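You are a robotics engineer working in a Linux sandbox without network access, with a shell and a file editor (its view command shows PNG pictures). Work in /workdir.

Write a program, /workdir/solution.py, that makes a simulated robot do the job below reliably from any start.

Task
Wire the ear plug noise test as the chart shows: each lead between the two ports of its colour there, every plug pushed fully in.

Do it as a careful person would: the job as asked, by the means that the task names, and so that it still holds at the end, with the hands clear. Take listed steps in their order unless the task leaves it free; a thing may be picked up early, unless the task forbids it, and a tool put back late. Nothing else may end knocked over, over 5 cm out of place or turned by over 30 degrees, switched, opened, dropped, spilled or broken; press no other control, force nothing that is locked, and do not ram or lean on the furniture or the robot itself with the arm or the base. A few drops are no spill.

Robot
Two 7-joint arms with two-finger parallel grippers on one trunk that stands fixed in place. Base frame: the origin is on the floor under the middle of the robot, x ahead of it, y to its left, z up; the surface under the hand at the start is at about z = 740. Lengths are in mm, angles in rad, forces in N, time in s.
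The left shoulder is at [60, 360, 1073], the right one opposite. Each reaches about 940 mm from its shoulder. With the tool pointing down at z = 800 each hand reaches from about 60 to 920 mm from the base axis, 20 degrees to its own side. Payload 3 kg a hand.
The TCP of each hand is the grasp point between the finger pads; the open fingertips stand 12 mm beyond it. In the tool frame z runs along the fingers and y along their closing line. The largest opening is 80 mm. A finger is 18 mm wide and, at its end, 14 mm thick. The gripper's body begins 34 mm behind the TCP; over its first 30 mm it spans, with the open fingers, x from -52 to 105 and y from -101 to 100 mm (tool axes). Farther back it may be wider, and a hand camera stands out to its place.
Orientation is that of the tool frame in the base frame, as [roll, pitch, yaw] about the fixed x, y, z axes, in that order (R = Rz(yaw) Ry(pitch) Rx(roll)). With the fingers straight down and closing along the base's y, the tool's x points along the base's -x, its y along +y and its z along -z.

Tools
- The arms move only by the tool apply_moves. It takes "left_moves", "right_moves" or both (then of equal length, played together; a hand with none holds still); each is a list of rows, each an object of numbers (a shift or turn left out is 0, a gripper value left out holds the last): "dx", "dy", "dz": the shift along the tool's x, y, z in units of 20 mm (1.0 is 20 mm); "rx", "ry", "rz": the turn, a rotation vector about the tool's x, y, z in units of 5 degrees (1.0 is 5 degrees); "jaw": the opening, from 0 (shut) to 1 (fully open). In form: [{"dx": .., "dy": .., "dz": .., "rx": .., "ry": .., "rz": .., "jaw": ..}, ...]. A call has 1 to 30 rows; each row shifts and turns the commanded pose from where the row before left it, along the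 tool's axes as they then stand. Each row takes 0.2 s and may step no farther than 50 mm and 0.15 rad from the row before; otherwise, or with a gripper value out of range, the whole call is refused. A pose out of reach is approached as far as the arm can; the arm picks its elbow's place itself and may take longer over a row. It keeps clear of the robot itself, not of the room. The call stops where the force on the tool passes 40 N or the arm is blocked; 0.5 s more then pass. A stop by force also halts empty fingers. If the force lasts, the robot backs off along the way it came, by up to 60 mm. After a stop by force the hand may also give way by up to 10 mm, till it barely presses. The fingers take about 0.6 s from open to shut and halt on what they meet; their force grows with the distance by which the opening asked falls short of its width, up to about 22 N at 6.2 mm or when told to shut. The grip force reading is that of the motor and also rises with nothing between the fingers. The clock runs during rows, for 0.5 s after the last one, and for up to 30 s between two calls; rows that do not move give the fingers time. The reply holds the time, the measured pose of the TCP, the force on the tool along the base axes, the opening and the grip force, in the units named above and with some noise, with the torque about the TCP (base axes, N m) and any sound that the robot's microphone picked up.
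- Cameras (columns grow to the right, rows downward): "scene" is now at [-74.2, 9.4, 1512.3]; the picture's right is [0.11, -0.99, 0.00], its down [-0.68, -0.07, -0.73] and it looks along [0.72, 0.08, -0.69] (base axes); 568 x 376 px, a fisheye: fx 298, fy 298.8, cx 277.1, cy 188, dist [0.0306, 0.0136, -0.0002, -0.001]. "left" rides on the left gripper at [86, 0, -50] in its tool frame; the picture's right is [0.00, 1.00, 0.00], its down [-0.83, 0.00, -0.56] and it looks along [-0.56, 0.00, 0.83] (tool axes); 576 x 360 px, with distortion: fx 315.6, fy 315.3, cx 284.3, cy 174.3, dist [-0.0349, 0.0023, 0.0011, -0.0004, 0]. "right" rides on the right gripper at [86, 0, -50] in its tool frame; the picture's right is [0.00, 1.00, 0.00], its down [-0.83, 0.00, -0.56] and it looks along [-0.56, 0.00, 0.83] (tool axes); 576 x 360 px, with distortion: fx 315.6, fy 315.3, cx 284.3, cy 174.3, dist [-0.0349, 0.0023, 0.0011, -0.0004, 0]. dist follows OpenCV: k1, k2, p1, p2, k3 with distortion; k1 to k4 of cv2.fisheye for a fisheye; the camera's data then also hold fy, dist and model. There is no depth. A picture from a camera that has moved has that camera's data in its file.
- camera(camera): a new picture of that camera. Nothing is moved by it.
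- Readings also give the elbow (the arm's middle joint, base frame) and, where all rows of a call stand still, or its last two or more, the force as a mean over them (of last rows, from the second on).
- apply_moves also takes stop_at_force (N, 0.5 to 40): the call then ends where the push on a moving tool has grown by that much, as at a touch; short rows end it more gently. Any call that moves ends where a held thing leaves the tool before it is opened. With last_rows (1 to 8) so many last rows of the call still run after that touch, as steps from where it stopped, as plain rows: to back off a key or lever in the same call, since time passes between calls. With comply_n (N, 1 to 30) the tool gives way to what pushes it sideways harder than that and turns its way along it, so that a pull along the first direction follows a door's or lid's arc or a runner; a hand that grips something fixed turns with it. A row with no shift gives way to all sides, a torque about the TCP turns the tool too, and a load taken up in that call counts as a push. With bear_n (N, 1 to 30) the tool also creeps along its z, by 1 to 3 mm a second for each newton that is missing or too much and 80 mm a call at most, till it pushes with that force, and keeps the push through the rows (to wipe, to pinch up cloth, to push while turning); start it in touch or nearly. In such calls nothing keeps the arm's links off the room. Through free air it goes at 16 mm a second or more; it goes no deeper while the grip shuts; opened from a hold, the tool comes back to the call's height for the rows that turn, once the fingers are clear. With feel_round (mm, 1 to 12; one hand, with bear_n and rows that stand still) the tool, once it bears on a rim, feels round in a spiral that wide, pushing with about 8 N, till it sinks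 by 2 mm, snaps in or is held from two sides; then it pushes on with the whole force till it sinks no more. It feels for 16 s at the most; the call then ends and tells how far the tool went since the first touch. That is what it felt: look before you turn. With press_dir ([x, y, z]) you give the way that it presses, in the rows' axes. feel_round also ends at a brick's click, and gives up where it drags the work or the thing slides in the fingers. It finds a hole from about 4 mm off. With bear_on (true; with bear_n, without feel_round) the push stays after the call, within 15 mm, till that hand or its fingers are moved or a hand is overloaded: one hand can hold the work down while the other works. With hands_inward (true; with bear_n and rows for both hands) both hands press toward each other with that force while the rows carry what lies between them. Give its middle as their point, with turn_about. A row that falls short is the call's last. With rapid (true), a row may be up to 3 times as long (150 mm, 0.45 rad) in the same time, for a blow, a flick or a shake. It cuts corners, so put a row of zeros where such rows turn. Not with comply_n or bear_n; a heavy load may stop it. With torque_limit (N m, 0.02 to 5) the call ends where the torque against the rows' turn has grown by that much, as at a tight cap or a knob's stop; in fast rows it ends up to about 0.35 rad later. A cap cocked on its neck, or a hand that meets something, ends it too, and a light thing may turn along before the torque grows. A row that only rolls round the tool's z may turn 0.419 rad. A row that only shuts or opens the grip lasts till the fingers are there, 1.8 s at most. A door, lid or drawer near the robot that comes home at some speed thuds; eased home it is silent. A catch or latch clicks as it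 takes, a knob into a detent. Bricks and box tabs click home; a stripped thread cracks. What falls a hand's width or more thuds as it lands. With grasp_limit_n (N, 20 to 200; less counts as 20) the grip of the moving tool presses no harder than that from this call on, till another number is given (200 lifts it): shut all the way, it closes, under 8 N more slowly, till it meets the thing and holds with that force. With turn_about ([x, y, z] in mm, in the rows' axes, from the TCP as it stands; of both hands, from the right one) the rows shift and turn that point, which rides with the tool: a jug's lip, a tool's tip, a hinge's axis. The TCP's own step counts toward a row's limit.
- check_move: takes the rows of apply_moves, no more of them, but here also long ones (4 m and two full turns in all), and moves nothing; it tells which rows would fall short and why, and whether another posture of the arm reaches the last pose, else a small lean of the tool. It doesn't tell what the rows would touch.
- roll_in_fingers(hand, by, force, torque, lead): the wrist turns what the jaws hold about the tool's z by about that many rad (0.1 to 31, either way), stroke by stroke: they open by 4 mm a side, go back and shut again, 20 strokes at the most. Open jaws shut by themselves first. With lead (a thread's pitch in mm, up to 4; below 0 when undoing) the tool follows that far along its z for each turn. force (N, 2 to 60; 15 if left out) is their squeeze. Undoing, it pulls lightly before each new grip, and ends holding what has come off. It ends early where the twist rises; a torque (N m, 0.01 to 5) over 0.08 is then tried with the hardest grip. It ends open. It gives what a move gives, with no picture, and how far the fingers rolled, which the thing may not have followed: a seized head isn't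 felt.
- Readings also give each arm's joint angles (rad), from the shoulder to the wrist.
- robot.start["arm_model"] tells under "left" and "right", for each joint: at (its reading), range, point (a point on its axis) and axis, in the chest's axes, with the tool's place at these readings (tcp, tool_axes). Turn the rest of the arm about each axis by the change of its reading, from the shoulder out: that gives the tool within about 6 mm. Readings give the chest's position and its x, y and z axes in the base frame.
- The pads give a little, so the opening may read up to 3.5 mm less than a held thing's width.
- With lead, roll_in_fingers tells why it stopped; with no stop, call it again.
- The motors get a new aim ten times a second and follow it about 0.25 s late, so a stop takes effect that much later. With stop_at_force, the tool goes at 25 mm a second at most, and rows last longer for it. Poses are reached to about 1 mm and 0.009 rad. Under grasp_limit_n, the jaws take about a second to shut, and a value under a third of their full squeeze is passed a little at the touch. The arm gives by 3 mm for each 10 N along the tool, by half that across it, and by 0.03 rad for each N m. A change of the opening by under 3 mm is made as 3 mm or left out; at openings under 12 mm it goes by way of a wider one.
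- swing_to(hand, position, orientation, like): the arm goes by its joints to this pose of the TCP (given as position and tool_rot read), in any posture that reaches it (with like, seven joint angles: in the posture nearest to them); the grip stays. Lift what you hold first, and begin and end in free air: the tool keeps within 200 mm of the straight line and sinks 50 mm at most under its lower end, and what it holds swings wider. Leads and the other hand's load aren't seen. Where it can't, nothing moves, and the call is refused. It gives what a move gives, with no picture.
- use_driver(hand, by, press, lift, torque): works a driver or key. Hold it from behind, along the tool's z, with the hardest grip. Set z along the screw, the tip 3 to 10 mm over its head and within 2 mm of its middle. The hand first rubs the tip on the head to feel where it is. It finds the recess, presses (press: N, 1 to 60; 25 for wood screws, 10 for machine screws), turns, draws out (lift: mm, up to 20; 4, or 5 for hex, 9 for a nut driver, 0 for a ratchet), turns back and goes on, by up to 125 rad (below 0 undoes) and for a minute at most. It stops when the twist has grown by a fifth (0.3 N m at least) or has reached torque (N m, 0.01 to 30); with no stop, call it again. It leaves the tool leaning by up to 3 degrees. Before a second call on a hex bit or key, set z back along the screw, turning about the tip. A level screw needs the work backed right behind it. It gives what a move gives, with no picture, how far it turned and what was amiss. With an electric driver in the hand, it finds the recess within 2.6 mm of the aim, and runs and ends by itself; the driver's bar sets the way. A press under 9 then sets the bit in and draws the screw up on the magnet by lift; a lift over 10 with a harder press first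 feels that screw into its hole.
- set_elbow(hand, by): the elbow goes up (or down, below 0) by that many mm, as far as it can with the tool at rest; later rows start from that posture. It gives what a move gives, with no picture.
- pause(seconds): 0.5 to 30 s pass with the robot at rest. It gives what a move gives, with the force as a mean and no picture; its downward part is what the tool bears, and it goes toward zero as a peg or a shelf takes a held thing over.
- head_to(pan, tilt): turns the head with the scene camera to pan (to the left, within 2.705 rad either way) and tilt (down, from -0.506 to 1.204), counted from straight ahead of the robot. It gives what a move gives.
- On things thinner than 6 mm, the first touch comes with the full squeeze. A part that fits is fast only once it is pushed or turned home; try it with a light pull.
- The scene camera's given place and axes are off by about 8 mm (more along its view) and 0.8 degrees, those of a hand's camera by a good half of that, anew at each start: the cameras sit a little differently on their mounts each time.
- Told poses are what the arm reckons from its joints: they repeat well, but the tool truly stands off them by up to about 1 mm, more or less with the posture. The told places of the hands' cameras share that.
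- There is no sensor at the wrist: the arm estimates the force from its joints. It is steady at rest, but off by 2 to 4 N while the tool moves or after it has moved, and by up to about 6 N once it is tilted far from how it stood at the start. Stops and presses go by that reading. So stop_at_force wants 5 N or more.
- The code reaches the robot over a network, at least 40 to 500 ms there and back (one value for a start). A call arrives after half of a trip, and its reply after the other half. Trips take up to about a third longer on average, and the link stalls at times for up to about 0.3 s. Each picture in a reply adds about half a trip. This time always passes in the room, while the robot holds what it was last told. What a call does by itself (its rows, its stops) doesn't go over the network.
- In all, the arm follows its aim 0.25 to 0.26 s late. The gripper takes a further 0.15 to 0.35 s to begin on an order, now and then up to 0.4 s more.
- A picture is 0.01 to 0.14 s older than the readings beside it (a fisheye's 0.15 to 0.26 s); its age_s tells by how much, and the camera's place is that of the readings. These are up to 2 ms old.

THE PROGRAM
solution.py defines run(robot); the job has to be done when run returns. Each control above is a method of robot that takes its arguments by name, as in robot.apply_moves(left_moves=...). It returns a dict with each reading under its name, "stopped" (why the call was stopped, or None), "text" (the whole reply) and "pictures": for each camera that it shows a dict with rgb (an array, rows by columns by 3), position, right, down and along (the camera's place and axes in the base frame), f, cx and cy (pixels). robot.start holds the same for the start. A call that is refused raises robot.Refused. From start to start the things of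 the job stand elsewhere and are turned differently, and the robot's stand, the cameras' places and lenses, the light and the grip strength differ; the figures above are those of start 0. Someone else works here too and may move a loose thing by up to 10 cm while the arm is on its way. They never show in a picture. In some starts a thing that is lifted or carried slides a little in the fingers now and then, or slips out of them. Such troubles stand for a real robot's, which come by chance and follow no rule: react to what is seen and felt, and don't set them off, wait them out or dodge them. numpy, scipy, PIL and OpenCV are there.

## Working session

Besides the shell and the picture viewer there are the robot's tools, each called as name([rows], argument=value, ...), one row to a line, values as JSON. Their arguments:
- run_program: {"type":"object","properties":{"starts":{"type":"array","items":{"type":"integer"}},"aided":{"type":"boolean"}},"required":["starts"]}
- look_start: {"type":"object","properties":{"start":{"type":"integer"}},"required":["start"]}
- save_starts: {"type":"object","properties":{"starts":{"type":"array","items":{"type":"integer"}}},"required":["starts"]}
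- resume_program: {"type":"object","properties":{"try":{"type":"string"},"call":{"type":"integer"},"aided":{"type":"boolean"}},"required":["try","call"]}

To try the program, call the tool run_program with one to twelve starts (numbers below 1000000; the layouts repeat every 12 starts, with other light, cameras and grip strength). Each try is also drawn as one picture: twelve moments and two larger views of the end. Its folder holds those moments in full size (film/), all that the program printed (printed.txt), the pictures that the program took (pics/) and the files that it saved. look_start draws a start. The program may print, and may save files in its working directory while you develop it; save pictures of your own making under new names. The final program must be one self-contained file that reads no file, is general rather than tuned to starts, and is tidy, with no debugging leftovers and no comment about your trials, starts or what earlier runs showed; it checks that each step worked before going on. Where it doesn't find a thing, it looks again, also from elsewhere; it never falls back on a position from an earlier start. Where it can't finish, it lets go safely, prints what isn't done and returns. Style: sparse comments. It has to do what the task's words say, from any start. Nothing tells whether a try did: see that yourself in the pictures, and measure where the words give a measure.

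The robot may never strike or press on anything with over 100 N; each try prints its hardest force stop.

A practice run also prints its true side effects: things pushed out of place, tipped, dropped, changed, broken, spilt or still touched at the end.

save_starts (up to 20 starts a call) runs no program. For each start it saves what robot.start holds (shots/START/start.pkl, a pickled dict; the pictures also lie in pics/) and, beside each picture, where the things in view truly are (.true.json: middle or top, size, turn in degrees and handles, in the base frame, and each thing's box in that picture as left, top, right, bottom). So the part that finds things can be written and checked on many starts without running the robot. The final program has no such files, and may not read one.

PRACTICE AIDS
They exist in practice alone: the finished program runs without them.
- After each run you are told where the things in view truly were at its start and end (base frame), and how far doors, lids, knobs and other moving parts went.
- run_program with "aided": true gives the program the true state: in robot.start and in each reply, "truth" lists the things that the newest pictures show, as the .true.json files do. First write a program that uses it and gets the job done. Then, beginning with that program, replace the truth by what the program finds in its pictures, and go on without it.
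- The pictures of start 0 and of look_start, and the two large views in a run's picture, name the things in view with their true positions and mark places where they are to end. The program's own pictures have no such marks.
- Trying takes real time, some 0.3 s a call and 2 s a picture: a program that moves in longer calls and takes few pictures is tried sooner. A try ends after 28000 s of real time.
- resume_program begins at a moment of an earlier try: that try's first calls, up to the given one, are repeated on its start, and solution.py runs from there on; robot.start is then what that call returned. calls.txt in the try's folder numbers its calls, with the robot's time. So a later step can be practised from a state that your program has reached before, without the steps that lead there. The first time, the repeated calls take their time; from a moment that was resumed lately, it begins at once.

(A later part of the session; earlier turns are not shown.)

```bash
cd /workdir && cat src/g_hand.py src/h_plan.py
```

```text
Pose = namedtuple("Pose", "place deg tilt")

SHOULDER = np.array([60.0, 360.0, 1073.0])
WRIST_RANGE = (-195.0, 88.0)


def wrist_turn(deg):
    """The same bearing, counted so that the wrist never turns through its stop."""
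    return wrap(deg - np.mean(WRIST_RANGE)) + np.mean(WRIST_RANGE)


def within_reach(places, degs, tilts):
    wrists = places - 215 * tool(degs, tilts)[..., 2]
    degs = wrist_turn(degs)
    return (degs > WRIST_RANGE[0]) & (degs < WRIST_RANGE[1]) & (np.linalg.norm(wrists - SHOULDER, axis=-1) < 790)


def shifted(pose, by):
    return pose._replace(place=pose.place + by)


def fingertip_drop(tilt):
    return 12 * np.cos(np.radians(tilt)) + 9 * np.abs(np.sin(np.radians(tilt)))


def hand_outline(opening):
    """Points on the gripper, its side box, its camera and the wrist, in tool axes."""
    def spread(sections, ys):
        return [(x, y, z) for x, z in sections for y in ys]

    half = opening / 2
    ring = np.radians(np.arange(0, 360, 20))
    return np.array(spread([(-20, -34), (20, -34), (-30, -70), (30, -70), (-30, -100)], np.linspace(-101, 101, 25))
                    + spread([(-52, -41), (-36, -41), (-52, -63), (-52, -85)], np.linspace(-20, 20, 5))
                    + spread([(93, -48), (105, -67), (72, -62), (87, -82), (55, -90)], (-15, 0, 15))
                    + spread([(-9, 12), (9, 12), (-10, -3), (10, -3)], (-half - 15, -half, half, half + 15))
                    + spread([(-11, -18), (11, -18)], (-half - 26, -half - 13, -half, half, half + 13, half + 26))
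                    + [(45 * np.cos(a), 45 * np.sin(a), z) for a in ring for z in (-112, -140, -170)])


def clearance(bench, places, degs, tilts, opening):
    """The gap between the hand at each of these poses and the devices with their plugs."""
    points = np.asarray(places)[..., None, :] + hand_outline(opening) @ np.swapaxes(tool(degs, tilts), -1, -2)
    return bench.distance(points).min(-1)


class Hand:
    def __init__(self, robot, side):
        self.robot, self.side, self.reply = robot, side, robot.start
        self.aim = self.place, self.axes
        self.pose = Pose(self.place, bearing(np.cross(self.axes[:, 1], UP)), 0.0)
        self.snaps = 0

    def read(self, name):
        return np.array(self.reply[f"{self.side}_{name}"], float)

    @property
    def place(self):
        return self.read("position")

    @property
    def axes(self):
        return Rotation.from_euler("xyz", self.read("tool_rot")).as_matrix()

    @property
    def opening(self):
        return float(self.read("opening"))

    def rows(self, poses, step, turn=0.14):
        (place, axes), last, rows = self.aim, self.pose._replace(place=self.aim[0]), []
        for pose in poses:
            sweep = wrist_turn(pose.deg) - wrist_turn(last.deg)
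            parts = int(np.ceil(max(np.linalg.norm(pose.place - last.place) / step,
                                    np.radians(np.hypot(sweep, pose.tilt - last.tilt)) / turn, 1)))
            for f in np.arange(1, parts + 1) / parts:
                shift = last.place + f * (pose.place - last.place) - place
                goal = tool(last.deg + f * sweep, last.tilt + f * (pose.tilt - last.tilt))
                spin = Rotation.from_matrix(axes.T @ goal).as_rotvec()
                pieces = int(np.linalg.norm(spin) / (turn + 0.005)) + 1
                for _ in range(pieces):
                    numbers = np.concatenate([axes.T @ shift / 20, np.degrees(spin) / 5]) / pieces
                    rows.append(dict(zip(("dx", "dy", "dz", "rx", "ry", "rz"), numbers.tolist())))
                    place, axes = place + shift / pieces, axes @ Rotation.from_rotvec(spin / pieces).as_matrix()
            last = pose
        return rows

    def play(self, rows, **options):
        for i in range(0, len(rows), 30):
            self.reply = self.robot.apply_moves(**{f"{self.side}_moves": rows[i:i + 30]}, **options)
            log('   play', len(rows), options, self.place, 'F', self.read('contact_force'), 'op', self.opening, 'q', self.read('joint angles'), self.reply.get('heard', ''), str(self.reply['stopped'] or '').replace('the force on the tool changed by as much as was asked','TOUCH')[:260], quiet=True)  #DBG
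            self.snaps += "snap" in str(self.reply.get("heard"))
            if self.reply["stopped"]:
                return False
        return True

    def can_reach(self, pose):
        rows = self.rows([pose], 150, 0.4)
        return "fall short" not in self.robot.check_move(**{f"{self.side}_moves": rows})["text"]

    def go(self, *poses, opening=None, step=45):
        """Moves through free air; raises Setback if the hand doesn't get there."""
        for _ in range(3):
            rows = self.rows(poses, step)
            if opening is not None:
                rows[0]["jaw"] = opening / 80
            arrived = self.play(rows)
            self.pose, poses = poses[-1], poses[-1:]
            self.aim = self.pose.place, tool(self.pose.deg, self.pose.tilt)
            turned_off = Rotation.from_matrix(self.axes.T @ self.aim[1]).magnitude()
            if arrived and np.linalg.norm(self.place - self.pose.place) < 2.2 and turned_off < 0.02:
                return
            self.aim = self.place, self.axes
            if not arrived:
                break
        self.stay()
        raise Setback("the hand did not get to where it was sent")

    def stay(self):
        """Takes the measured pose as the one to go on from."""
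        deg = bearing(np.cross(self.axes[:, 1], UP))
        self.aim = self.place, self.axes
        self.pose = Pose(self.place, deg, np.degrees(np.arctan2(self.axes[:, 2] @ heading(deg), -self.axes[2, 2])))

    def tow(self, poses):
        """Moves slowly with a lead in hand; if that pulls twice at the same spot, backs off and raises Setback."""
        way, done, last_stop = [self.pose, *poses], 0, np.full(3, np.inf)
        while not self.play(self.rows(way[done + 1:] or way[-1:], 26), stop_at_force=9):
            self.stay()
            done += int(np.argmin([np.linalg.norm(pose.place - self.place) for pose in way[done:]]))
            if self.opening < 0.5:
                raise Setback("the lead slipped out of the fingers")
            if np.linalg.norm(self.place - last_stop) < 20:
                self.go(way[max(done - 2, 0)], step=12)
                raise Setback("the lead is caught on something")
            last_stop = self.place
        self.pose, self.aim = way[-1], (way[-1].place, tool(way[-1].deg, way[-1].tilt))
        if np.linalg.norm(self.place - self.pose.place) > 2.2:
            self.stay()
            self.go(way[-1], step=20)

    def swing(self, pose):
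        """Goes to a pose by the joints, so as to end with the elbow up; tells whether the arm could."""
        azimuth, axes = bearing(pose.place - SHOULDER), tool(pose.deg, pose.tilt)
        like = [-np.radians(azimuth), 0.1, 0.0, 2.0, 0.0, 1.3, np.radians(wrist_turn(pose.deg) - azimuth)]
        try:
            self.reply = self.robot.swing_to(hand=self.side, position=pose.place.tolist(), like=like,
                                             orientation=Rotation.from_matrix(axes).as_euler("xyz").tolist())
        except self.robot.Refused as e:
            log('   swing refused', e)  #DBG
            return False
        log('   swing', self.place - pose.place, np.degrees(Rotation.from_matrix(self.axes.T @ axes).as_rotvec()), 'q', self.read('joint angles'), self.reply['stopped'] or '')  #DBG
        if self.reply["stopped"]:
            self.stay()
            return False
        self.aim, self.pose = (pose.place, axes), pose
        return True

    def settle(self, pose):
        """Goes to a pose and takes out what the arm's own tracking leaves over."""
        self.go(pose, step=20)
        for _ in range(3):
            if np.linalg.norm(self.place - pose.place) > 0.5:
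                self.aim = self.place, self.aim[1]
                self.go(pose)

    def feel(self, by, force, step=2.0, ease=0.0):
        """Moves straight, creeping over the last `ease` mm, until the push has grown by `force`; tells whether it did."""
        start, shares = self.aim[0], 1 - np.linspace(ease, 0, int(ease / 0.7) + 1) / np.linalg.norm(by)
        free = self.play(self.rows([self.pose._replace(place=start + f * by) for f in shares], step), stop_at_force=force)
        done = 1.0 if free else (self.place - start) @ by / (by @ by)
        self.aim = start + done * by, self.aim[1]
        self.pose = self.pose._replace(place=self.aim[0])
        return not free

    def grip(self, opening):
        self.play([{"jaw": opening / 80}])
        return self.opening


GRIP_TILT = 31.0
GRIP_BACK = 27.0
TAIL = BODY + RELIEF - GRIP_BACK

# A hold for moving a plug to a better place; `overhang` counts from the end of its relief, below 0 on the body.
Pinch = namedtuple("Pinch", "pose width opening overhang forward cost lay", defaults=[None])


def grip_opening(kind):
    return 2 * kind.radius + 7


def patch(places, degs, ahead, half):
    """Points that cover a rectangle on the table round each place; `ahead` is its range along the bearing."""
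    xs, ys = np.meshgrid(np.linspace(*ahead, int((ahead[1] - ahead[0]) / 5) + 2), np.linspace(-half, half, int(half / 2.5) + 2))
    return (np.asarray(places)[..., None, :] + xs.reshape(-1, 1) * heading(degs)[..., None, :]
            + ys.reshape(-1, 1) * heading(np.add(degs, 90))[..., None, :])


def under_fingers(places, degs, ahead, opening):
    side = heading(np.add(degs, 90)) * (opening / 2 + 7)
    return np.concatenate([patch(places + side, degs, ahead, 7), patch(places - side, degs, ahead, 7)], -2)


def draw_back(table, plug, place):
    """How far a plug held at `place` must go backward to be out from under other cables."""
    ahead = np.arange(0, GRIP_BACK + table.bench.pair(plug.colour)[0].kind.pin + 4, 2.0)
    crossed = table.at(table.gap(plug.colour), place + np.outer(ahead, heading(plug.deg))) < 1.5
    return ahead[-1] - ahead[crossed].min() + 4 if crossed.any() else 0.0


def plan_grip(table, plug):
    """The pose in which the fingers take a plug ready for its socket, or None if something is in the way."""
    kind = table.bench.pair(plug.colour)[0].kind
    opening = grip_opening(kind)
    place = at_height(plug.middle - (GRIP_BACK - BODY / 2) * heading(plug.deg), TABLE + fingertip_drop(GRIP_TILT))
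    way = place - np.outer([0, draw_back(table, plug, place)], heading(plug.deg))
    others, other_plugs = table.gap(plug.colour), table.gap_to_plugs(plug)
    flanks = [patch(place + s * (kind.radius + 3) * heading(plug.deg + 90), plug.deg, (0, GRIP_BACK - 3), 0) for s in (-1, 1)]
    clear = (within_reach(place, plug.deg, GRIP_TILT) and clearance(table.bench, way, plug.deg, GRIP_TILT, opening).min() > 4
             and table.at(others, patch(place, plug.deg, (-6, 9), opening / 2 + 14)).min() > 0.5
             and max(table.at(others, flank).min() for flank in flanks) > 1.5
             and table.at(table.gap(), under_fingers(place, plug.deg, (-6, 9), opening + 3)).min() > 0
             and table.at(table.gap_aloft, patch(place, plug.deg, (-8, 14), opening / 2 + 14)).min() > 1
             and table.at(other_plugs, patch(place, plug.deg, (-12, 16), opening / 2 + 16)).min() > 0.5
             and table.at(other_plugs, patch(place, plug.deg, (-122, -90), 15)).min() > 2)
    return Pose(place, plug.deg, GRIP_TILT) if clear else None


def plan_pinch(table, plug, on_body, forward, tried):
    """The best way to take a lead by its cable, or by its plug with fingers that may stand on other cables.

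    A skewed pinch keeps the wide gripper off the devices."""
    others, anything = table.gap(plug.colour), table.gap()
    if on_body:
        width, overhangs = 2 * table.bench.pair(plug.colour)[0].kind.radius, np.arange(-35.0, -13, 3)
        spots = plug.middle - np.outer(overhangs + RELIEF + BODY / 2, heading(plug.deg))
        toward, postures = np.full(len(spots), plug.deg), product((0, 15, -15, 30, -30), (0,))
        crossed = table.at(others, patch(spots, toward, (-11, 11), 1.5)).min(1) < 1
        aloft = table.at(table.gap_aloft, patch(spots, toward, (-9, 9), width / 2 + 18)).min(1)
        in_way = table.gap_to_plugs(plug)
        extra = np.abs(overhangs + 22) / 25 + 4 * np.clip(1 - aloft / 4, 0, 1) + np.where(crossed, np.inf, 0)
    else:
        index = np.arange(3, min(len(plug.cable) - 2, 62))
        if not len(index):
            return None
        width, overhangs, spots = 2 * CABLE_RADIUS, 4.0 * index, plug.cable[index]
        chords = plug.cable[index - 2] - plug.cable[index + 2]
        toward = np.degrees(np.arctan2(chords[:, 1], chords[:, 0]))
        postures = product((0, 25, -25, 45, -45, 58, -58, 69, -69), (8, 16, 24))
        in_way, extra = np.minimum(others, table.gap_to_plugs()), 0.3 + overhangs / 36
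    extra = extra + sum(1.5 * (np.linalg.norm((spots - place)[:, :2], axis=1) < 14) for place in tried)
    best = None
    for skew, tilt in postures:
        opening = min((width + 18 * np.sin(np.radians(abs(skew))) + (7 if on_body else 10.6)) / np.cos(np.radians(skew)), 80)
        places = spots + np.outer(TABLE + fingertip_drop(tilt) - spots[:, 2], UP)
        degs = toward + skew + (0 if forward else 180)
        room = clearance(table.bench, places, degs, tilt, opening)
        landing = table.at(anything, under_fingers(places, degs, (-8, 8), opening + 3 * on_body)).min(1)
        free = table.at(in_way, patch(places, degs, (-9, 9), opening / 2 + 14)).min(1)
        cost = (extra + (skew / (30 if on_body else 55)) ** 2 + tilt / 100 + np.clip(1 - room / 12, 0, 1)
                + np.clip(1 - landing / (1 if on_body else 4), 0, 1) + np.clip(1 - free / 5, 0, 1))
        cost[(room < 2.5) | (landing < 0.7 * (not on_body)) | (free < 1) | ~within_reach(places, degs, tilt)] = np.inf
        i = cost.argmin()
        if np.isfinite(cost[i]) and (best is None or cost[i] < best.cost):
            best = Pinch(Pose(places[i], degs[i], tilt), width, opening, overhangs[i], forward, cost[i])
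    return best


def anchor(bench, colour):
    """Where the cable leaves the end that is plugged in, if one is."""
    return next((s.out(BODY + RELIEF + 25) for s in bench.pair(colour) if s.filled), None)


def far_end(table, plug):
    """Where the other end of a plug's lead lies, and how much lead there is up to it."""
    fixed, mate = anchor(table.bench, plug.colour), table.mate(plug)
    if fixed is not None:
        return fixed, CABLE_LENGTH + TAIL - 25
    if mate:
        return mate.middle, CABLE_LENGTH + TAIL + 25
    return plug.cable[-1], 4.0 * len(plug.cable) + TAIL


def plan_lay(table, plug, overhang, forward, tilt, limits):
    """The pose for letting go of a lead, held `overhang` behind its plug, so that the plug lies free; and its cost.

    A springy cable bows outward between its ends, so each spot has one bearing at which the plug stays."""
    bench, kind = table.bench, table.bench.pair(plug.colour)[0].kind
    (low, high), (root, length) = limits, far_end(table, plug)
    spots = lattice(bench.point(0, 0, TABLE + fingertip_drop(GRIP_TILT)), heading(bench.deg + 90), np.arange(low[0], high[0], 6),
                    -heading(bench.deg), np.arange(56, high[1], 4)).reshape(-1, 3)
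    span = np.linalg.norm((spots - root)[:, :2], axis=1)
    along = np.degrees(np.arctan2(spots[:, 1] - root[1], spots[:, 0] - root[0]))
    side, bow = np.sign(wrap(bench.deg - along)), 2 * np.sqrt(np.clip(1 - span / length, 0, 1))
    degs = along + side * np.degrees(bow)
    bulge = bench.out((spots + root) / 2 + (0.28 * length * bow)[:, None] * heading(along - 90 * side))
    ends, tips = spots - (TAIL + overhang) * heading(degs), spots + (GRIP_BACK + kind.pin) * heading(degs)
    turns = degs + (0 if forward else 180)
    margin = np.min([np.minimum(bench.left(p) - low[0], high[1] - bench.out(p)) for p in (ends, tips)], 0)
    keep = within_reach(spots, degs, GRIP_TILT) & within_reach(ends, turns, 0) & (bench.distance(tips) > 16)
    keep &= (margin > 0) & (span > 140) & (span < length + (100 if anchor(bench, plug.colour) is None else -25))
    others, plugs = table.gap(plug.colour), table.gap_to_plugs(plug)

    def crowding(image, ahead, half, wanted):
        return np.clip(1 - table.at(image, patch(spots[keep], degs[keep], ahead, half)).min(1) / wanted, 0, 1)

    cost = (np.linalg.norm(spots - plug.middle, axis=1) / 200 + 1.5 * np.clip(1 - margin / 35, 0, 1)
            + np.clip(bulge - high[1] - 25, 0, None) / 40 + np.clip(span - length, 0, None) / 50
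            + np.clip(250 - span, 0, None) / 25)
    cost[~keep] = np.inf
    cost[keep] += (4 * crowding(others, (-6, 9), kind.radius + 18, 12) + 2 * crowding(others, (9, GRIP_BACK), 5, 8)
                   + 0.3 * crowding(others, (GRIP_BACK, GRIP_BACK + kind.pin), 0, 8)
                   + 3 * crowding(plugs, (-TAIL - overhang - 50, GRIP_BACK + kind.pin), 0, 30)
                   + 2 * crowding(plugs, (-122, -90), 0, 35)
                   + 2 * crowding(table.gap_aloft, (-60, GRIP_BACK + kind.pin), 0, 15))
    best = np.argsort(cost)[:2000]
    room = np.minimum(*(clearance(bench, spots[best], degs[best] + off, GRIP_TILT, 22) for off in (-15, 15)))
    cost = cost[best] + 3 * np.clip(1 - room / 15, 0, 2)
    cost[clearance(bench, ends[best], turns[best], tilt, 25) < 10] = np.inf
    i = best[cost.argmin()]
    return Pose(at_height(ends[i], TABLE + fingertip_drop(tilt) + 6), turns[i], tilt), cost.min()


def plan_fetch(table, plug, tried, limits):
    """The best pinch of a plug's lead together with the place to lay it, or None."""
    options = []
    for on_body, forward in product((True, False), repeat=2):
        pinch = plan_pinch(table, plug, on_body, forward, tried)
        if pinch is not None and all(pinch.cost < o.cost - 0.5 for o in options):
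            lay, cost = plan_lay(table, plug, pinch.overhang, forward, min(pinch.pose.tilt, 8), limits)
            options.append(pinch._replace(lay=lay, cost=pinch.cost + cost))
    return min((o for o in options if np.isfinite(o.cost)), key=lambda o: o.cost, default=None)
```

```bash
cd /workdir && cat src/i_job.py
```

```text
ROUNDS = 32


class Job:
    def __init__(self, robot):
        self.robot, self.hand = robot, Hand(robot, "left")
        self.mount = np.zeros(6)
        self.bench = self.table = self.limits = None
        self.failures, self.tried = Counter(), []
        self.begun = self.lost = None

    def picture(self, camera="left"):
        pic = self.robot.camera(camera=camera)["pictures"][camera]
        self.shots = getattr(self, 'shots', 0) + 1; log('  picture', self.shots, camera, quiet=True)  #DBG
        pic['n'] = self.shots  #DBG
        return View(pic, self.mount if camera == "left" else np.zeros(6))

    def clear_way(self, *poses):
        shares = np.linspace(0, 1, 12)
        for a, b in zip(poses, poses[1:]):
            degs = wrist_turn(a.deg) + shares * (wrist_turn(b.deg) - wrist_turn(a.deg))
            places = a.place + np.outer(shares, b.place - a.place)
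            if clearance(self.bench, places, degs, a.tilt + shares * (b.tilt - a.tilt), 80).min() < 25:
                return False
        return True

    def travel(self, goal, opening=None):
        """Takes the empty hand to a pose, over the devices if the straight way isn't clear."""
        here, way = self.hand.pose, []
        if here.place[2] < TABLE + 100:
            here = shifted(here, UP * (TABLE + 100 - here.place[2]))
            self.hand.go(here)
        if not self.clear_way(here, goal):
            way = [p._replace(place=at_height(p.place, max(p.place[2], TABLE + 200))) for p in (here, goal)]
        self.hand.go(*way, goal, opening=opening)

    def look(self, pose, opening=None):
        self.travel(pose, opening)
        return self.picture()

    def find_leads(self):
        Hand(self.robot, "right").go(Pose(np.array([220.0, -380.0, TABLE + 440]), 0.0, 0.0))
        self.hand.go(Pose(np.array([400.0, 380.0, TABLE + 410]), 0.0, 0.0))
        for pan, tilt in ((0.2, 0.8), (0.0, 0.9), (0.5, 0.8), (-0.4, 0.8)):
            self.robot.head_to(pan=pan, tilt=tilt)
            self.robot.pause(seconds=0.5)
            layout = rough_layout(self.picture("scene"))
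            if layout:
                self.bench = Bench(layout[0] + 100 * heading(layout[1]), layout[1])
                return
        raise Setback("the leads were not found")

    def overview(self, out=165, shift=0):
        """Three pictures from above the leads; each swing also brings the elbow back up."""
        hand, bench, views = self.hand, self.bench, []
        if hand.place[2] < TABLE + 200:
            up = hand.pose._replace(place=at_height(hand.place, max(hand.place[2], TABLE + 115)))
            with suppress(Setback):
                hand.go(up, up._replace(place=bench.point(bench.left(up.place), max(bench.out(up.place), 165), TABLE + 230)))
        lefts = np.array([-220, 0, 220]) + shift
        for left in lefts[::-1] if bench.left(hand.place) > 0 else lefts:
            pose = Pose(bench.point(left, out, TABLE + 280), bench.deg, -12.0)
            if not (hand.place[2] > TABLE + 135 and hand.swing(pose)):
                self.travel(pose)
            views.append(self.picture())
        return views

    def rings(self, view, least):
        found = find_rings(view, self.bench.middle, self.bench.deg, 440, 130, TABLE + SOCKET_HEIGHT)
        return [(view, pixel) for pixel, likeness, score in found if likeness > 0.85 and score > least]

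    def find_row(self):
        """Lays the row's line through the sockets seen from above; gives the pictures."""
        for out in (165, 215, 115):
            views = self.overview(out)
            places = [v.on_plane(pixel, UP * (TABLE + SOCKET_HEIGHT), UP)[0] for view in views for v, pixel in self.rings(view, 0.5)]
            if len(places) >= 4:
                self.bench.middle = self.bench.point(0, np.median(self.bench.out(np.array(places))), TABLE)
                return views
        raise Setback("the devices were not found")

    def look_into(self, left, deg, back, z):
        return self.look(Pose(self.bench.point(left, 0, TABLE + z) - back * heading(deg), deg, 25.0), 80)

    def find_sockets(self, views):
        """Places the devices; the same sightings tell how the camera sits on the hand."""
        bench, count = self.bench, len(self.bench.sockets)
        close, sightings = [], [s for view in views for s in self.rings(view, 0.72)]
        for swing, back, z in ((20, 125, 125), (-12, 150, 150), (5, 110, 110)):
            for i, left in enumerate(np.linspace(285, -285, 6) * np.sign(bench.left(self.hand.place))):
                close.append(self.look_into(left, bench.deg + swing * (-1) ** i, back, z))
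                sightings = self.rings(close[-1], 0.72) + sightings
            for _ in range(2):
                groups = sorted(gather(sightings), key=lambda g: -len(g[0]))[:count]
                groups.sort(key=lambda g: -bench.left(g[1]))
                places = adjust(groups, self.mount) if len(groups) > 5 else []
            log('sockets', [len(g[0]) for g in groups], 'mount', self.mount.round(5).tolist())  #DBG
            if len(places) == count and self.place_devices(dict(zip(bench.sockets, places)), close):
                return
        raise Setback("not all sockets were found")

    def find_again(self, device):
        """Looks round the place of a device that was moved for its free sockets."""
        bench, views = self.bench, []
        free = [s for s in device.sockets if not s.filled]
        known = [s.place for s in bench.sockets if s.device is not device]
        for side, swing in ((0, 0), (-70, 20), (70, -20), (-130, 0), (130, 0), (0, 30), (0, -30)):
            views.append(self.look_into(bench.left(device.face) + side, bench.deg + swing, 165, 165))
            groups = [g for g in gather([s for view in views for s in self.rings(view, 0.65)])
                      if np.linalg.norm(np.subtract(known, g[1]), axis=1).min() > 15
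                      and np.linalg.norm(g[1] - device.face) < device.width / 2 + 110]
            if len(views) > 2 and len(groups) == len(free):
                places = adjust(sorted(groups, key=lambda g: -bench.left(g[1])))
                if self.place_devices(dict(zip(free, places)), views):
                    return
        raise Setback(f"the {device.name} was not found again")

    def place_devices(self, places, views):
        poses = {}
        for device in {s.device for s in places}:
            sockets = [s for s in device.sockets if s in places]
            found, offsets = np.array([places[s] for s in sockets]), np.array([s.offset for s in sockets], float)
            if len(sockets) > 1:
                deg = bearing(found[0] - found[-1]) - 90
            else:
                deg = face_bearing(views, found[0], 90, self.bench.deg)
            faces = found - np.outer(offsets, heading(deg + 90))
            if np.abs(faces - faces.mean(0)).max() > 2.5 or abs(faces[0, 2] - TABLE - SOCKET_HEIGHT) > 3:
                return False
            poses[device] = faces.mean(0), deg
        for device, pose in poses.items():
            device.face, device.deg = pose
            log(' ', device.name, device.face, '%.1f' % device.deg)  #DBG
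        return True

    def find_colours(self):
        for left, z, tilt in ((-20, 270, 52.0), (60, 290, 48.0), (-90, 290, 48.0), (0, 330, 42.0)):
            colours = read_chart(self.look(Pose(self.bench.point(left, 130, TABLE + z), self.bench.deg, tilt), 80), self.bench)
            if colours:
                for socket, colour in zip(self.bench.sockets, colours):
                    socket.colour = colour
                return
        raise Setback("the chart could not be read")

    def prepare(self):
        self.find_leads()
        self.find_sockets(self.find_row())
        self.bench.align(np.array([s.place for s in self.bench.sockets]))
        self.find_colours()

    def survey(self, **where):
        bench, views = self.bench, self.overview(**where)
        self.inspect(views)
        self.table = TableMap(bench, views)
        if self.limits is None and self.table.plugs:
            known = np.vstack([self.table.lead(p.colour) for p in self.table.plugs] + [s.place for s in bench.sockets])
            spots = np.column_stack([bench.left(known), bench.out(known)])
            self.limits = spots.min(0) - 15, spots.max(0) + 10

    def sight(self, view, socket):
        """How far from its known place a picture shows an empty socket, or None if it shows none there."""
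        deg = socket.device.deg
        for pixel, likeness, _ in find_rings(view, socket.place, deg, 14, 22, socket.place[2]):
            off = view.on_plane(pixel, socket.place, heading(deg))[0] - socket.place
            log('  ring off left %.2f up %.2f like %.2f score %.2f' % (off @ heading(deg + 90), off[2], likeness, _))  #DBG
            if likeness > 0.75 and np.linalg.norm(off) < 4:
                return off
        return None

    def inspect(self, views):
        """Checks that the plugs that were put in are still there, and how deep."""
        for socket in [s for s in self.bench.sockets if s.filled]:
            fits = [fit_seated(v, socket) for v in views if v.shows(socket.out(BODY), 15)]
            proud, score = max(fits, key=lambda f: f[1], default=(0, 0))
            log('  inspect', socket.name, proud, '%.2f' % score)  #DBG
            for side in (-40, 40):
                if score < 0.42 or proud > 0.5:
                    above = socket.out(70) + side * heading(socket.device.deg + 90) + 150 * UP
                    view = self.look(Pose(above, socket.device.deg, 0.0))
                    proud, score = fit_seated(view, socket)
                    log('  inspect closer', socket.name, proud, '%.2f' % score)  #DBG
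            if score > 0.3:
                socket.home, socket.proud = socket.home and proud < 1.5, proud + 2.5
            elif self.sight(view, socket) is not None:
                socket.filled = socket.home = False

    def socket_for(self, plug):
        free = [s for s in self.bench.pair(plug.colour) if not s.filled]
        mate = self.table.mate(plug)
        if mate:
            return free[int(self.bench.left(plug.middle) < self.bench.left(mate.middle))]
        return min(free, key=lambda s: np.linalg.norm(s.place - plug.middle))

    def plan(self, plug):
        """A grip on the plug, or else a pinch to move it to a better place, or None."""
        pose = plan_grip(self.table, plug)
        if pose is not None and not self.hand.can_reach(pose):
            pose = None
        if pose is not None and all(np.linalg.norm(pose.place - place) > 4 for place in self.tried):
            return pose
        return plan_fetch(self.table, plug, self.tried, self.limits) or pose

    def choose(self):
        """The plug to go on with: one lead at a time, the uppermost and innermost first."""
        table, bench, options = self.table, self.bench, []
        for plug in table.plugs:
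            step, socket, mate = self.plan(plug), self.socket_for(plug), table.mate(plug)
            if step is None:
                continue
            covers = sum(table.lies_on(top, plug.colour) for top in {p.colour for p in table.plugs} - {plug.colour})
            cost = (bench.out(table.lead(plug.colour)).mean() / 20 + 6 * covers - 12 * (plug.colour == self.begun)
                    + self.failures[socket] + (1 + step.cost / 3 if isinstance(step, Pinch) else 0))
            if mate and isinstance(step, Pinch):
                cost += bench.out(plug.middle) / 100
            elif mate:
                cost += abs(np.linalg.norm(socket.out(65) - mate.middle) - 350) / 50 + 6 * (bench.out(mate.middle) < 70)
            options.append((cost, plug, step))
        log('options', [(p.colour, round(float(self.bench.left(p.middle))), round(float(self.bench.out(p.middle))), round(p.deg)) + tuple((round(float(c), 1), type(s).__name__) for c, q, s in options if q is p) for p in table.plugs])  #DBG
        return min(options, key=lambda o: o[0])[1:] if options else None

    def look_closer(self, plug, step):
        """Looks down on the plug and on where the fingers are to go; gives the plug as it lies now."""
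        pose = step.pose if isinstance(step, Pinch) else step
        spot = (plug.middle + 2 * pose.place) / 3
        for height in range(110, 260, 15):
            above = Pose(at_height(spot + (80 - 0.55 * height) * heading(pose.deg), TABLE + height), pose.deg, 10.0)
            if clearance(self.bench, *above, 80) > 25:
                break
        self.table = TableMap(self.bench, self.table.views, self.look(above, 80))
        near = [p for p in self.table.plugs if p.colour == plug.colour and np.linalg.norm(p.middle - plug.middle) < 12]
        dump(self, 'close')  #DBG
        if not near:
            raise Setback(f"the {plug.colour} plug is not where it was")
        return near[0]

    def reach_down(self, pose, opening, tolerance=2.6):
        """Sets the open fingertips on the table, or on what lies within `tolerance` of it."""
        hand = self.hand
        self.tried.append(pose.place)
        height = next((h for h in range(45, 200, 15) if clearance(self.bench, pose.place + h * UP, *pose[1:], 80) > 25), 200)
        self.travel(shifted(pose, max(height, 90) * UP), opening)
        hand.go(shifted(pose, height * UP))
        if not hand.feel((22 - height) * UP, 9, step=10):
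            hand.settle(shifted(pose, 20 * UP))
            hand.feel(-22.5 * UP, 6, step=3, ease=7 + tolerance)
        log('  down: off', hand.place - pose.place)  #DBG
        if hand.place[2] > pose.place[2] + tolerance:
            raise Setback("the fingers met something above the table")
        if hand.place[2] > pose.place[2] + 2.6:
            hand.feel(UP, 9)

    def carry(self, way, colour, slack=CABLE_LENGTH - 65):
        """Follows poses with a lead in hand, cutting corners that its plugged end would not allow."""
        fixed, last, poses = anchor(self.bench, colour), self.hand.pose, []
        for pose in way:
            parts = int(np.linalg.norm(pose.place - last.place) / 25) + 1
            for f in np.arange(1, parts + 1) / parts:
                place = last.place + f * (pose.place - last.place)
                if fixed is not None:
                    tether = max(slack, np.linalg.norm(self.hand.place - fixed))
                    flat = at_height(place - fixed, 0)
                    allowed = np.sqrt(max(tether**2 - (place[2] - fixed[2]) ** 2, 1))
                    place = place - flat * max(0, 1 - allowed / (np.linalg.norm(flat) + 1e-6))
                poses.append(Pose(place, wrist_turn(last.deg) + f * (wrist_turn(pose.deg) - wrist_turn(last.deg)),
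                                  last.tilt + f * (pose.tilt - last.tilt)))
            last = pose
        self.hand.tow(poses + way[-1:])

    def lane(self, start, goal, colour):
        """Poses from `start` to `goal` that keep off the faces and go round the leads already in place."""
        bench = self.bench
        ends = bench.left(start.place), bench.left(goal.place)
        passing = any(s.filled and s.colour != colour and min(ends) < bench.left(s.place) < max(ends) for s in bench.sockets)
        least = (180 if passing else 125) + max(bench.out(d.face) for d in bench.devices)
        return [start] + [p._replace(place=bench.point(bench.left(p.place), max(least, bench.out(p.place)), p.place[2]))
                          for p in (start, goal)] + [goal]

    def take(self, width, colour):
        if not -3.6 < self.hand.grip(0) - width < 0.8:
            raise Setback(f"the {colour} lead is not in the fingers")

    def fetch(self, plug, pinch):
        """Lifts a plug and lays it where it can be gripped for its socket."""
        hand, bench, lay, overhang = self.hand, self.bench, pinch.lay, max(pinch.overhang, 0)
        d = lay.deg + 180 * (not pinch.forward); q = lay.place + (pinch.overhang + 25) * heading(d); log('  lay', plug.colour, 'at (%.0f, %.0f, %.0f)' % (bench.left(q), bench.out(q), wrap(d)))  #DBG
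        log('  pinch', bench.left(pinch.pose.place).round(), bench.out(pinch.pose.place).round(), 'deg %.0f tilt %d open %.0f over %d fwd %s cost %.1f' % (pinch.pose[1:] + pinch[2:6]))  #DBG
        self.reach_down(pinch.pose, pinch.opening, 2.6 if overhang else 6.5)
        self.take(pinch.width, plug.colour)
        hanging = overhang + RELIEF + BODY + self.socket_for(plug).kind.pin
        height = 35 + hanging * min(0.45 + overhang / 250, 0.95)
        if anchor(bench, plug.colour) is not None:
            height = min(height, 0.6 * (CABLE_LENGTH - overhang - 65))
        ahead = heading(lay.deg + 180 * (not pinch.forward)) * (0.45 * overhang + 10)
        way = self.lane(shifted(hand.pose, height * UP), shifted(lay, ahead + height * UP), plug.colour)
        try:
            self.carry(way + [shifted(lay, 0.25 * ahead + 22 * UP)], plug.colour, CABLE_LENGTH - overhang - 55)
        except Setback:
            self.lower()
            raise
        self.picture()  #DBG
        hand.feel(lay.place - hand.pose.place, 8, step=5)
        hand.grip(pinch.width + 11)

    def lower(self):
        """Brings what the fingers hold down to the table where they are."""
        hand = self.hand
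        low = next((z for z in np.arange(TABLE + 21, hand.place[2], 5)
                    if clearance(self.bench, at_height(hand.place, z), *hand.pose[1:], 30) > 4), hand.place[2])
        if low < hand.place[2] - 3:
            hand.feel((low - hand.place[2]) * UP, 8, step=5)

    def put_down(self, plug, pose):
        """Lays a held plug on the table, on a free spot if there is one."""
        lay, cost = plan_lay(self.table, plug, -TAIL, True, GRIP_TILT, self.limits)
        pose = lay if cost < 6 else pose
        back = shifted(self.hand.pose, -30 * heading(self.hand.pose.deg) * (self.bench.out(self.hand.place) < 100))
        with suppress(Setback):
            self.carry([back] + self.lane(shifted(back, 30 * UP), shifted(pose, 70 * UP), plug.colour), plug.colour)
        self.lower()

    @staticmethod
    def holding_pose(socket, proud, shift=0.0, pitch=0.0):
        """The hand's pose with a plug in its usual grip that stands `proud` mm short of its seat."""
        drop = fingertip_drop(GRIP_TILT) - socket.kind.radius
        return Pose(socket.out(GRIP_BACK + proud) + drop * UP + shift, socket.device.deg, GRIP_TILT + pitch)

    def aim_at(self, socket):
        """Looks at the socket past the held plug; gives the shift and pitch that make up for how the plug is held."""
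        hand, deg, radius = self.hand, socket.device.deg, socket.kind.radius
        inward, left = heading(deg), heading(deg + 90)
        for side in (0, 16, -16):
            hand.go(self.holding_pose(socket, 80, 30 * UP + side * left), step=15)
            view = self.picture()
            usual = hand.place - (BODY - GRIP_BACK) * inward - (fingertip_drop(GRIP_TILT) - radius) * UP
            rear, score = fit_held(view, socket.colour, usual, deg, radius)
            slip = np.array([inward, left, UP]) @ (rear - usual) - 0.4 * UP
            log('  held', slip, '%.2f' % score)  #DBG
            if score < 0.35 or abs(slip[0]) > 7 or abs(slip[2]) > 3.5:
                raise Setback(f"the {socket.colour} plug has slipped in the fingers")
            off = self.sight(view, socket)
            if off is not None:
                # A rear end that sits high was lifted by its cable while the nose lay on the table.
                return off - slip[1] * left - slip[2] * UP, np.degrees(max(slip[2], 0) / BODY)
        self.lost = socket.device
        raise Setback(f"the {socket.name} socket is not where it was")

    def find_hole(self, socket, shift, pitch):
        """Feels for the hole with the pin, a little higher or lower each time, and ends in line with it."""
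        hand, pin, snaps = self.hand, socket.kind.pin, self.hand.snaps
        inward, left = heading(socket.device.deg), heading(socket.device.deg + 90)
        hand.go(self.holding_pose(socket, pin + 14, shift, pitch), step=15)
        for side, lift in ((0, 0), (0, 2), (0, -2), (0, 4), (0, -4), (2, 0), (-2, 0), (0, -6), (0, 6)):
            aside = side * left + lift * UP
            mouth = self.holding_pose(socket, pin, shift + aside, pitch)
            hand.settle(shifted(mouth, -5 * inward))
            touched = hand.feel(13 * inward, 6, step=1)
            depth = (hand.place - mouth.place) @ inward
            log('  poke', side, lift, 'depth %.1f side %.1f up %.1f' % (depth, (hand.place - mouth.place) @ left, (hand.place - mouth.place)[2]))  #DBG
            if touched and depth < 6 and hand.snaps == snaps:
                hand.feel(7 * inward, 9, step=1)
                touched = (hand.place - mouth.place) @ inward < depth + 1.8
                log('  again depth %.1f' % ((hand.place - mouth.place) @ inward), touched, 'F', np.array([inward, left, UP]) @ hand.read('contact_force'))  #DBG
            if not touched or depth >= 6 or hand.snaps > snaps:
                if aside.any() and hand.snaps == snaps:
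                    hand.feel(2 * inward - aside, 12, step=1)
                return
            hand.go(shifted(mouth, -5 * inward))
        raise Setback(f"the {socket.colour} plug missed the {socket.name} socket")

    def push_home(self, socket, snaps):
        """Pushes a plug that has entered its socket until one more snap is heard, then lets go of it."""
        hand, inward = self.hand, heading(socket.device.deg)
        seat = hand.place + ((self.holding_pose(socket, 0).place - hand.place) @ inward) * inward
        socket.filled = True
        for extra in (4, 7, 11, 16):
            stray = hand.place - seat - ((hand.place - seat) @ inward) * inward
            if hand.snaps > snaps or hand.feel(((seat - hand.pose.place) @ inward + extra) * inward - stray, 28, step=5):
                break
            log('  push', np.array([inward, heading(socket.device.deg + 90), UP]) @ (hand.place - seat), hand.reply.get('heard'), 'F', np.array([inward, heading(socket.device.deg + 90), UP]) @ hand.read('contact_force'))  #DBG
        socket.home = hand.snaps > snaps
        if socket.home:
            socket.device.face = socket.device.face + max((hand.place - seat) @ inward - 4, 0) * inward
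        hand.stay()
        hand.feel(-1.0 * inward, 26)
        hand.grip(grip_opening(socket.kind) + 4)
        hand.go(shifted(hand.pose, 28 * UP - 18 * inward), shifted(hand.pose, 70 * UP - 45 * inward), step=15)
        self.picture()  #DBG
        if not socket.home:
            raise Setback(f"the {socket.colour} plug did not seat in the {socket.name} socket")

    def plug_in(self, plug, pose):
        hand, socket = self.hand, self.socket_for(plug)
        log('  grip', plug.colour, pose.place, '%.0f' % pose.deg, '->', socket.name, 'back', draw_back(self.table, plug, pose.place))  #DBG
        self.reach_down(pose, grip_opening(socket.kind))
        self.take(2 * socket.kind.radius, plug.colour)
        snaps = hand.snaps
        try:
            free = shifted(hand.pose, 6 * UP - draw_back(self.table, plug, pose.place) * heading(plug.deg))
            way = self.lane(shifted(free, 74 * UP), self.holding_pose(socket, 80, 45 * UP), plug.colour)
            self.carry([free] + way, plug.colour)
            self.find_hole(socket, *self.aim_at(socket))
        except Setback as e:  #DBG
            log('  trouble with plug in hand:', e); self.picture()  #DBG
            if hand.opening > 1:  #DBG
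                self.put_down(plug, pose)  #DBG
            raise  #DBG
        except Setback:
            if hand.opening > 1:
                self.put_down(plug, pose)
            raise
        self.push_home(socket, snaps)

    def press_in(self, socket):
        """Takes a fresh grip on a plug that is not fully in, and pushes it home."""
        pose, inward = self.holding_pose(socket, socket.proud), heading(socket.device.deg)
        self.travel(shifted(pose, 70 * UP - 45 * inward), grip_opening(socket.kind) + 4)
        self.hand.settle(shifted(pose, 28 * UP - 18 * inward))
        if self.hand.feel(18 * inward - 28 * UP, 8, step=3):
            raise Setback(f"the fingers met something at the {socket.name} socket")
        self.take(2 * socket.kind.radius, socket.colour)
        self.push_home(socket, self.hand.snaps)

    def let_go(self):
        """Opens the fingers a little and lifts them off whatever they were at."""
        hand = self.hand
        if hand.opening < 15:
            hand.grip(hand.opening + 10)
        back = -heading(self.bench.deg) * np.clip(70 - self.bench.out(hand.place), 0, 6)
        hand.go(shifted(hand.pose, back + 25 * UP), step=15)

    def step(self):
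        """Does the next thing that the pictures call for; tells whether there was any."""
        proud = [s for s in self.bench.sockets if s.filled and not s.home and self.failures[s] < 9]
        choice = None if proud else self.choose()
        if not proud and choice is None:
            return False
        socket = proud[0] if proud else self.socket_for(choice[0])
        try:
            if proud:
                self.press_in(socket)
                return True
            plug = self.look_closer(*choice)
            step, self.begun = self.plan(plug), plug.colour
            if step is None:
                raise Setback(f"the fingers have no room at the {plug.colour} lead")
            if isinstance(step, Pinch):
                self.failures[socket] += 1
                self.fetch(plug, step)
            else:
                self.plug_in(plug, step)
        except Setback:
            self.failures[socket] += 3
            raise
        return True

    def work(self):
        self.prepare()
        elsewhere, idle = ({}, {"out": 215, "shift": 60}, {"out": 120, "shift": -60}), 0
        for _ in range(ROUNDS):
            try:
                if self.lost:
                    device, self.lost = self.lost, None
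                    self.find_again(device)
                self.survey(**elsewhere[idle])
                dump(self, 'survey')  #DBG
                if all(s.home for s in self.bench.sockets):
                    return
                idle = 0 if self.step() else idle + 1
                if idle == len(elsewhere):
                    return
            except Setback as trouble:
                print("Setback:", trouble)
                log('SETBACK', trouble); self.picture()  #DBG
                with suppress(Setback):
                    self.let_go()


def run(robot):
    job = Job(robot)
    try:
        job.work()
    except Setback as trouble:
        print("Gave up:", trouble)
    missing = [s.name for s in job.bench.sockets if not s.home] if job.bench else ["any socket"]
    print("Not done: no plug is seated in " + ", ".join(missing) if missing else "All eight plugs are seated.")
def dump(job, tag):  #DBG
    M = job.table; im = np.zeros(M.points.shape, np.float32)  #DBG
    for i, v in enumerate(M.sources): im[M.source == i] = v.sample(v.rgb, M.points[M.source == i])  #DBG
    im[M.gap_aloft == 0] = 200  #DBG
    im = np.ascontiguousarray(np.clip(im, 0, 255).astype(np.uint8)); I = lambda p: tuple(int(round(x)) for x in M.cell(p))  #DBG
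    for p in M.plugs:  #DBG
        cv2.arrowedLine(im, I(p.middle), I(p.middle + 50 * heading(p.deg)), (255, 255, 255), 1)  #DBG
        for q in p.cable[::3]: cv2.circle(im, I(q), 1, (255, 255, 255), -1)  #DBG
    job.dumps = getattr(job, 'dumps', 0) + 1; name = 'map%02d_%s' % (job.dumps, tag); cv2.putText(im, name, (90, 30), 0, 0.7, (255, 0, 255), 2)  #DBG
    cv2.imwrite(name + '.jpg', im[:340, 80:1000, ::-1]); log('MAP', name, 'clock', job.hand.reply['clock'])  #DBG
    import pickle; b = job.bench; pickle.dump(dict(middle=b.middle, deg=b.deg, devices=[(d.face, d.deg) for d in b.devices], sockets=[(s.colour, s.filled, s.home) for s in b.sockets], views=[v.pic['n'] for v in M.sources], limits=job.limits, tried=job.tried), open(name + '.pkl', 'wb'))  #DBG
```

```bash
cd /workdir && ls && cat dev/sum.py dev/pics.py dev/off.py dev/build.py && cat src/f_chart.py && ls runs 2>/dev/null | tail -20
```

```text
dev
old
pics
runs
shots
solution.py
src
start0
import sys,glob,re
for d in sys.argv[1:]:
    for r in sorted(glob.glob('/workdir/runs/%s*'%d)):
        print('==',r.split('/')[-1])
        for l in open(r+'/log.txt'):
            l=l.rstrip().replace('np.float64','')
            if l.startswith('   play') and ('40 N' in l or 'blocked' in l): print(l[:260])
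            elif l.startswith('   swing refused'): print(l[:200])
            elif l.startswith(('   play','  picture','   swing','  inspect ','MAP','  down')) and 'closer' not in l: continue
            else: print(re.sub(r' +',' ',l).replace("'",'')[:330])
        print(open(r+'/printed.txt').read()[-700:])
import sys,glob,subprocess
# pics.py run cols scale gain n...
r=glob.glob('/workdir/runs/%s*'%sys.argv[1])[0]
fs=[f for f in sorted(glob.glob(r+'/pics/*.png'),key=lambda f:int(f.split('/')[-1].split('_')[0])) if not f.split('/')[-1].startswith('000')]
sel=[fs[int(a)-1] if a.isdigit() else glob.glob(r+'/map%02d*.jpg'%int(a[1:]))[0] for a in sys.argv[5:]]
subprocess.run(['python3','/workdir/dev/mont.py','/tmp/m.png']+sys.argv[2:5]+sel)
import sys,glob,json,re,importlib.util,pickle
import numpy as np, cv2
np.set_printoptions(precision=2,suppress=True,linewidth=200)
src=''.join(open(f).read() for f in sorted(glob.glob('/workdir/src/*.py')))
open('/tmp/all.py','w').write(src)
exec(compile(src,'/tmp/all.py','exec'))
def load(path,mount):
    path=path.replace('.png','')
    d=json.load(open(path+'.json')); d['rgb']=cv2.imread(path+'.png')[...,::-1].copy()
    return View(d,mount)
def save(f,im): cv2.imwrite(f,np.ascontiguousarray(np.clip(im,0,255).astype(np.uint8)[...,::-1]) if im.ndim==3 else im)
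def truth(s):
    T={}
    for c in ['scene','left','right']:
        for t in json.load(open('/workdir/shots/%d/pics/000_%s.true.json'%(s%12,c)))['things']:
            if 'size' in t: T[(t['name'],tuple(t['centre']))]=t
    return list(T.values())
def tile(ims,cols):
    h=max(i.shape[0] for i in ims); w=max(i.shape[1] for i in ims)
    ims=[np.pad(i,((0,h-i.shape[0]),(0,w-i.shape[1]),(0,0))) for i in ims]
    while len(ims)%cols: ims.append(np.zeros_like(ims[0]))
    return np.vstack([np.hstack(ims[i:i+cols]) for i in range(0,len(ims),cols)])
COL=dict(red=(255,0,0),yellow=(255,255,0),green=(0,255,0),blue=(0,120,255))
def drawmap(M):
    im=np.zeros(M.points.shape,np.float32)
    for i,v in enumerate(M.sources): im[M.source==i]=v.sample(v.rgb,M.points[M.source==i])*.7*M.seen[M.source==i][:,None]
    for k in PIGMENTS: im[M.gaps[k]==0]=np.array(COL[k])*.75
    im[M.gap_aloft==0]=im[M.gap_aloft==0]*.6+100
    im=np.ascontiguousarray(im.astype(np.uint8))
    I=lambda p: tuple(int(round(x)) for x in M.cell(p))
    for p in M.plugs:
        cv2.arrowedLine(im,I(p.middle),I(p.middle+50*heading(p.deg)),(255,255,255),1)
        for q in p.cable[::2]: cv2.circle(im,I(q),1,(255,255,255),-1)
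    return im
def bench008(s):
    P=np.load('dev/ports%d.npy'%s); m=np.array([t for t in truth(s) if t['name']=='level meter'][0]['centre'])
    if len(P)==7: P=np.vstack([at_height(m+340*heading(45)+52*heading(135),780.5),P])
    b=Bench(at_height(P.mean(0),740),-45.); b.align(P); i=0
    for d in b.devices:
        p=P[i:i+len(d.sockets)]; i+=len(p); d.face=p.mean(0); d.deg=bearing(p[0]-p[-1])-90 if len(p)>1 else -45
    for so,c in zip(b.sockets,'yellow blue red yellow blue red green green'.split()): so.colour=c
    return b
def runpics(run):
    r=glob.glob('/workdir/runs/%s*'%run)[0]; L=open(r+'/log.txt').read()
    mount=np.array(eval(re.findall(r'mount (\[.*\])',L)[0]))
    fs=[f for f in sorted(glob.glob(r+'/pics/*.png'),key=lambda f:int(f.split('/')[-1].split('_')[0])) if not f.split('/')[-1].startswith('000')]
    return r,L,mount,fs
def state(run,n,filled=None):
    """bench and views of map number n"""
    r,L,mount,fs=runpics(run)
    st=pickle.load(open(glob.glob(r+'/map%02d*.pkl'%n)[0],'rb'))
    b=Bench(st['middle'],st['deg'])
    for d,(f,deg) in zip(b.devices,st['devices']): d.face,d.deg=f,deg
    for s,(c,f,h) in zip(b.sockets,st['sockets']): s.colour,s.filled,s.home=c,f,h
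    return b,[load(fs[i-1],mount) for i in st['views']],st
import glob,sys
src=''.join(open(f).read() for f in sorted(glob.glob('/workdir/src/*.py')))
if 'final' in sys.argv: src=''.join(l for l in src.splitlines(True) if '#DBG' not in l)
compile(src,'solution.py','exec')
open('/workdir/solution.py','w').write(src); print(len(src.splitlines()),'lines')


def read_chart(view, bench):
    """The colours of the chart's ports from left to right, or None if they aren't all seen."""
    points = lattice(bench.point(0, -130, TABLE), heading(bench.deg + 90), np.arange(400, -400, -1.0), UP, np.arange(170, 420.0))
    c = view.sample(view.chroma, points)
    narrow, seen = stand_out(c, 41), view.shows(points)
    strength = {k: cv2.GaussianBlur(np.minimum(tint(narrow, k), tint(c, k)) * seen, (0, 0), 2.5) for k in PIGMENTS}
    dots = []
    for colour, image in strength.items():
        rows, cols = peaks(image, 21, 0.15)
        dots += [(k, r, colour) for r, k in zip(rows[:2], cols[:2])]
    if len(dots) < len(bench.sockets):
        return None
    cols, rows, colours = zip(*sorted(dots))
    in_line = np.abs(np.polyval(np.polyfit(cols, rows, 1), cols) - rows).max() < 6
    fitting = len({(colour, s.kind) for colour, s in zip(colours, bench.sockets)}) == len(PIGMENTS)
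    return colours if in_line and fitting else None
008_start2
008_start3
008_start4
008_start5
008_start6
008_start7
008_start8
008_start9
009_start3
010_start4
011_start4
012_start4
013_start5
014_start5
015_start0
015_start5
016_start12
016_start16
016_start17
016_start18
```

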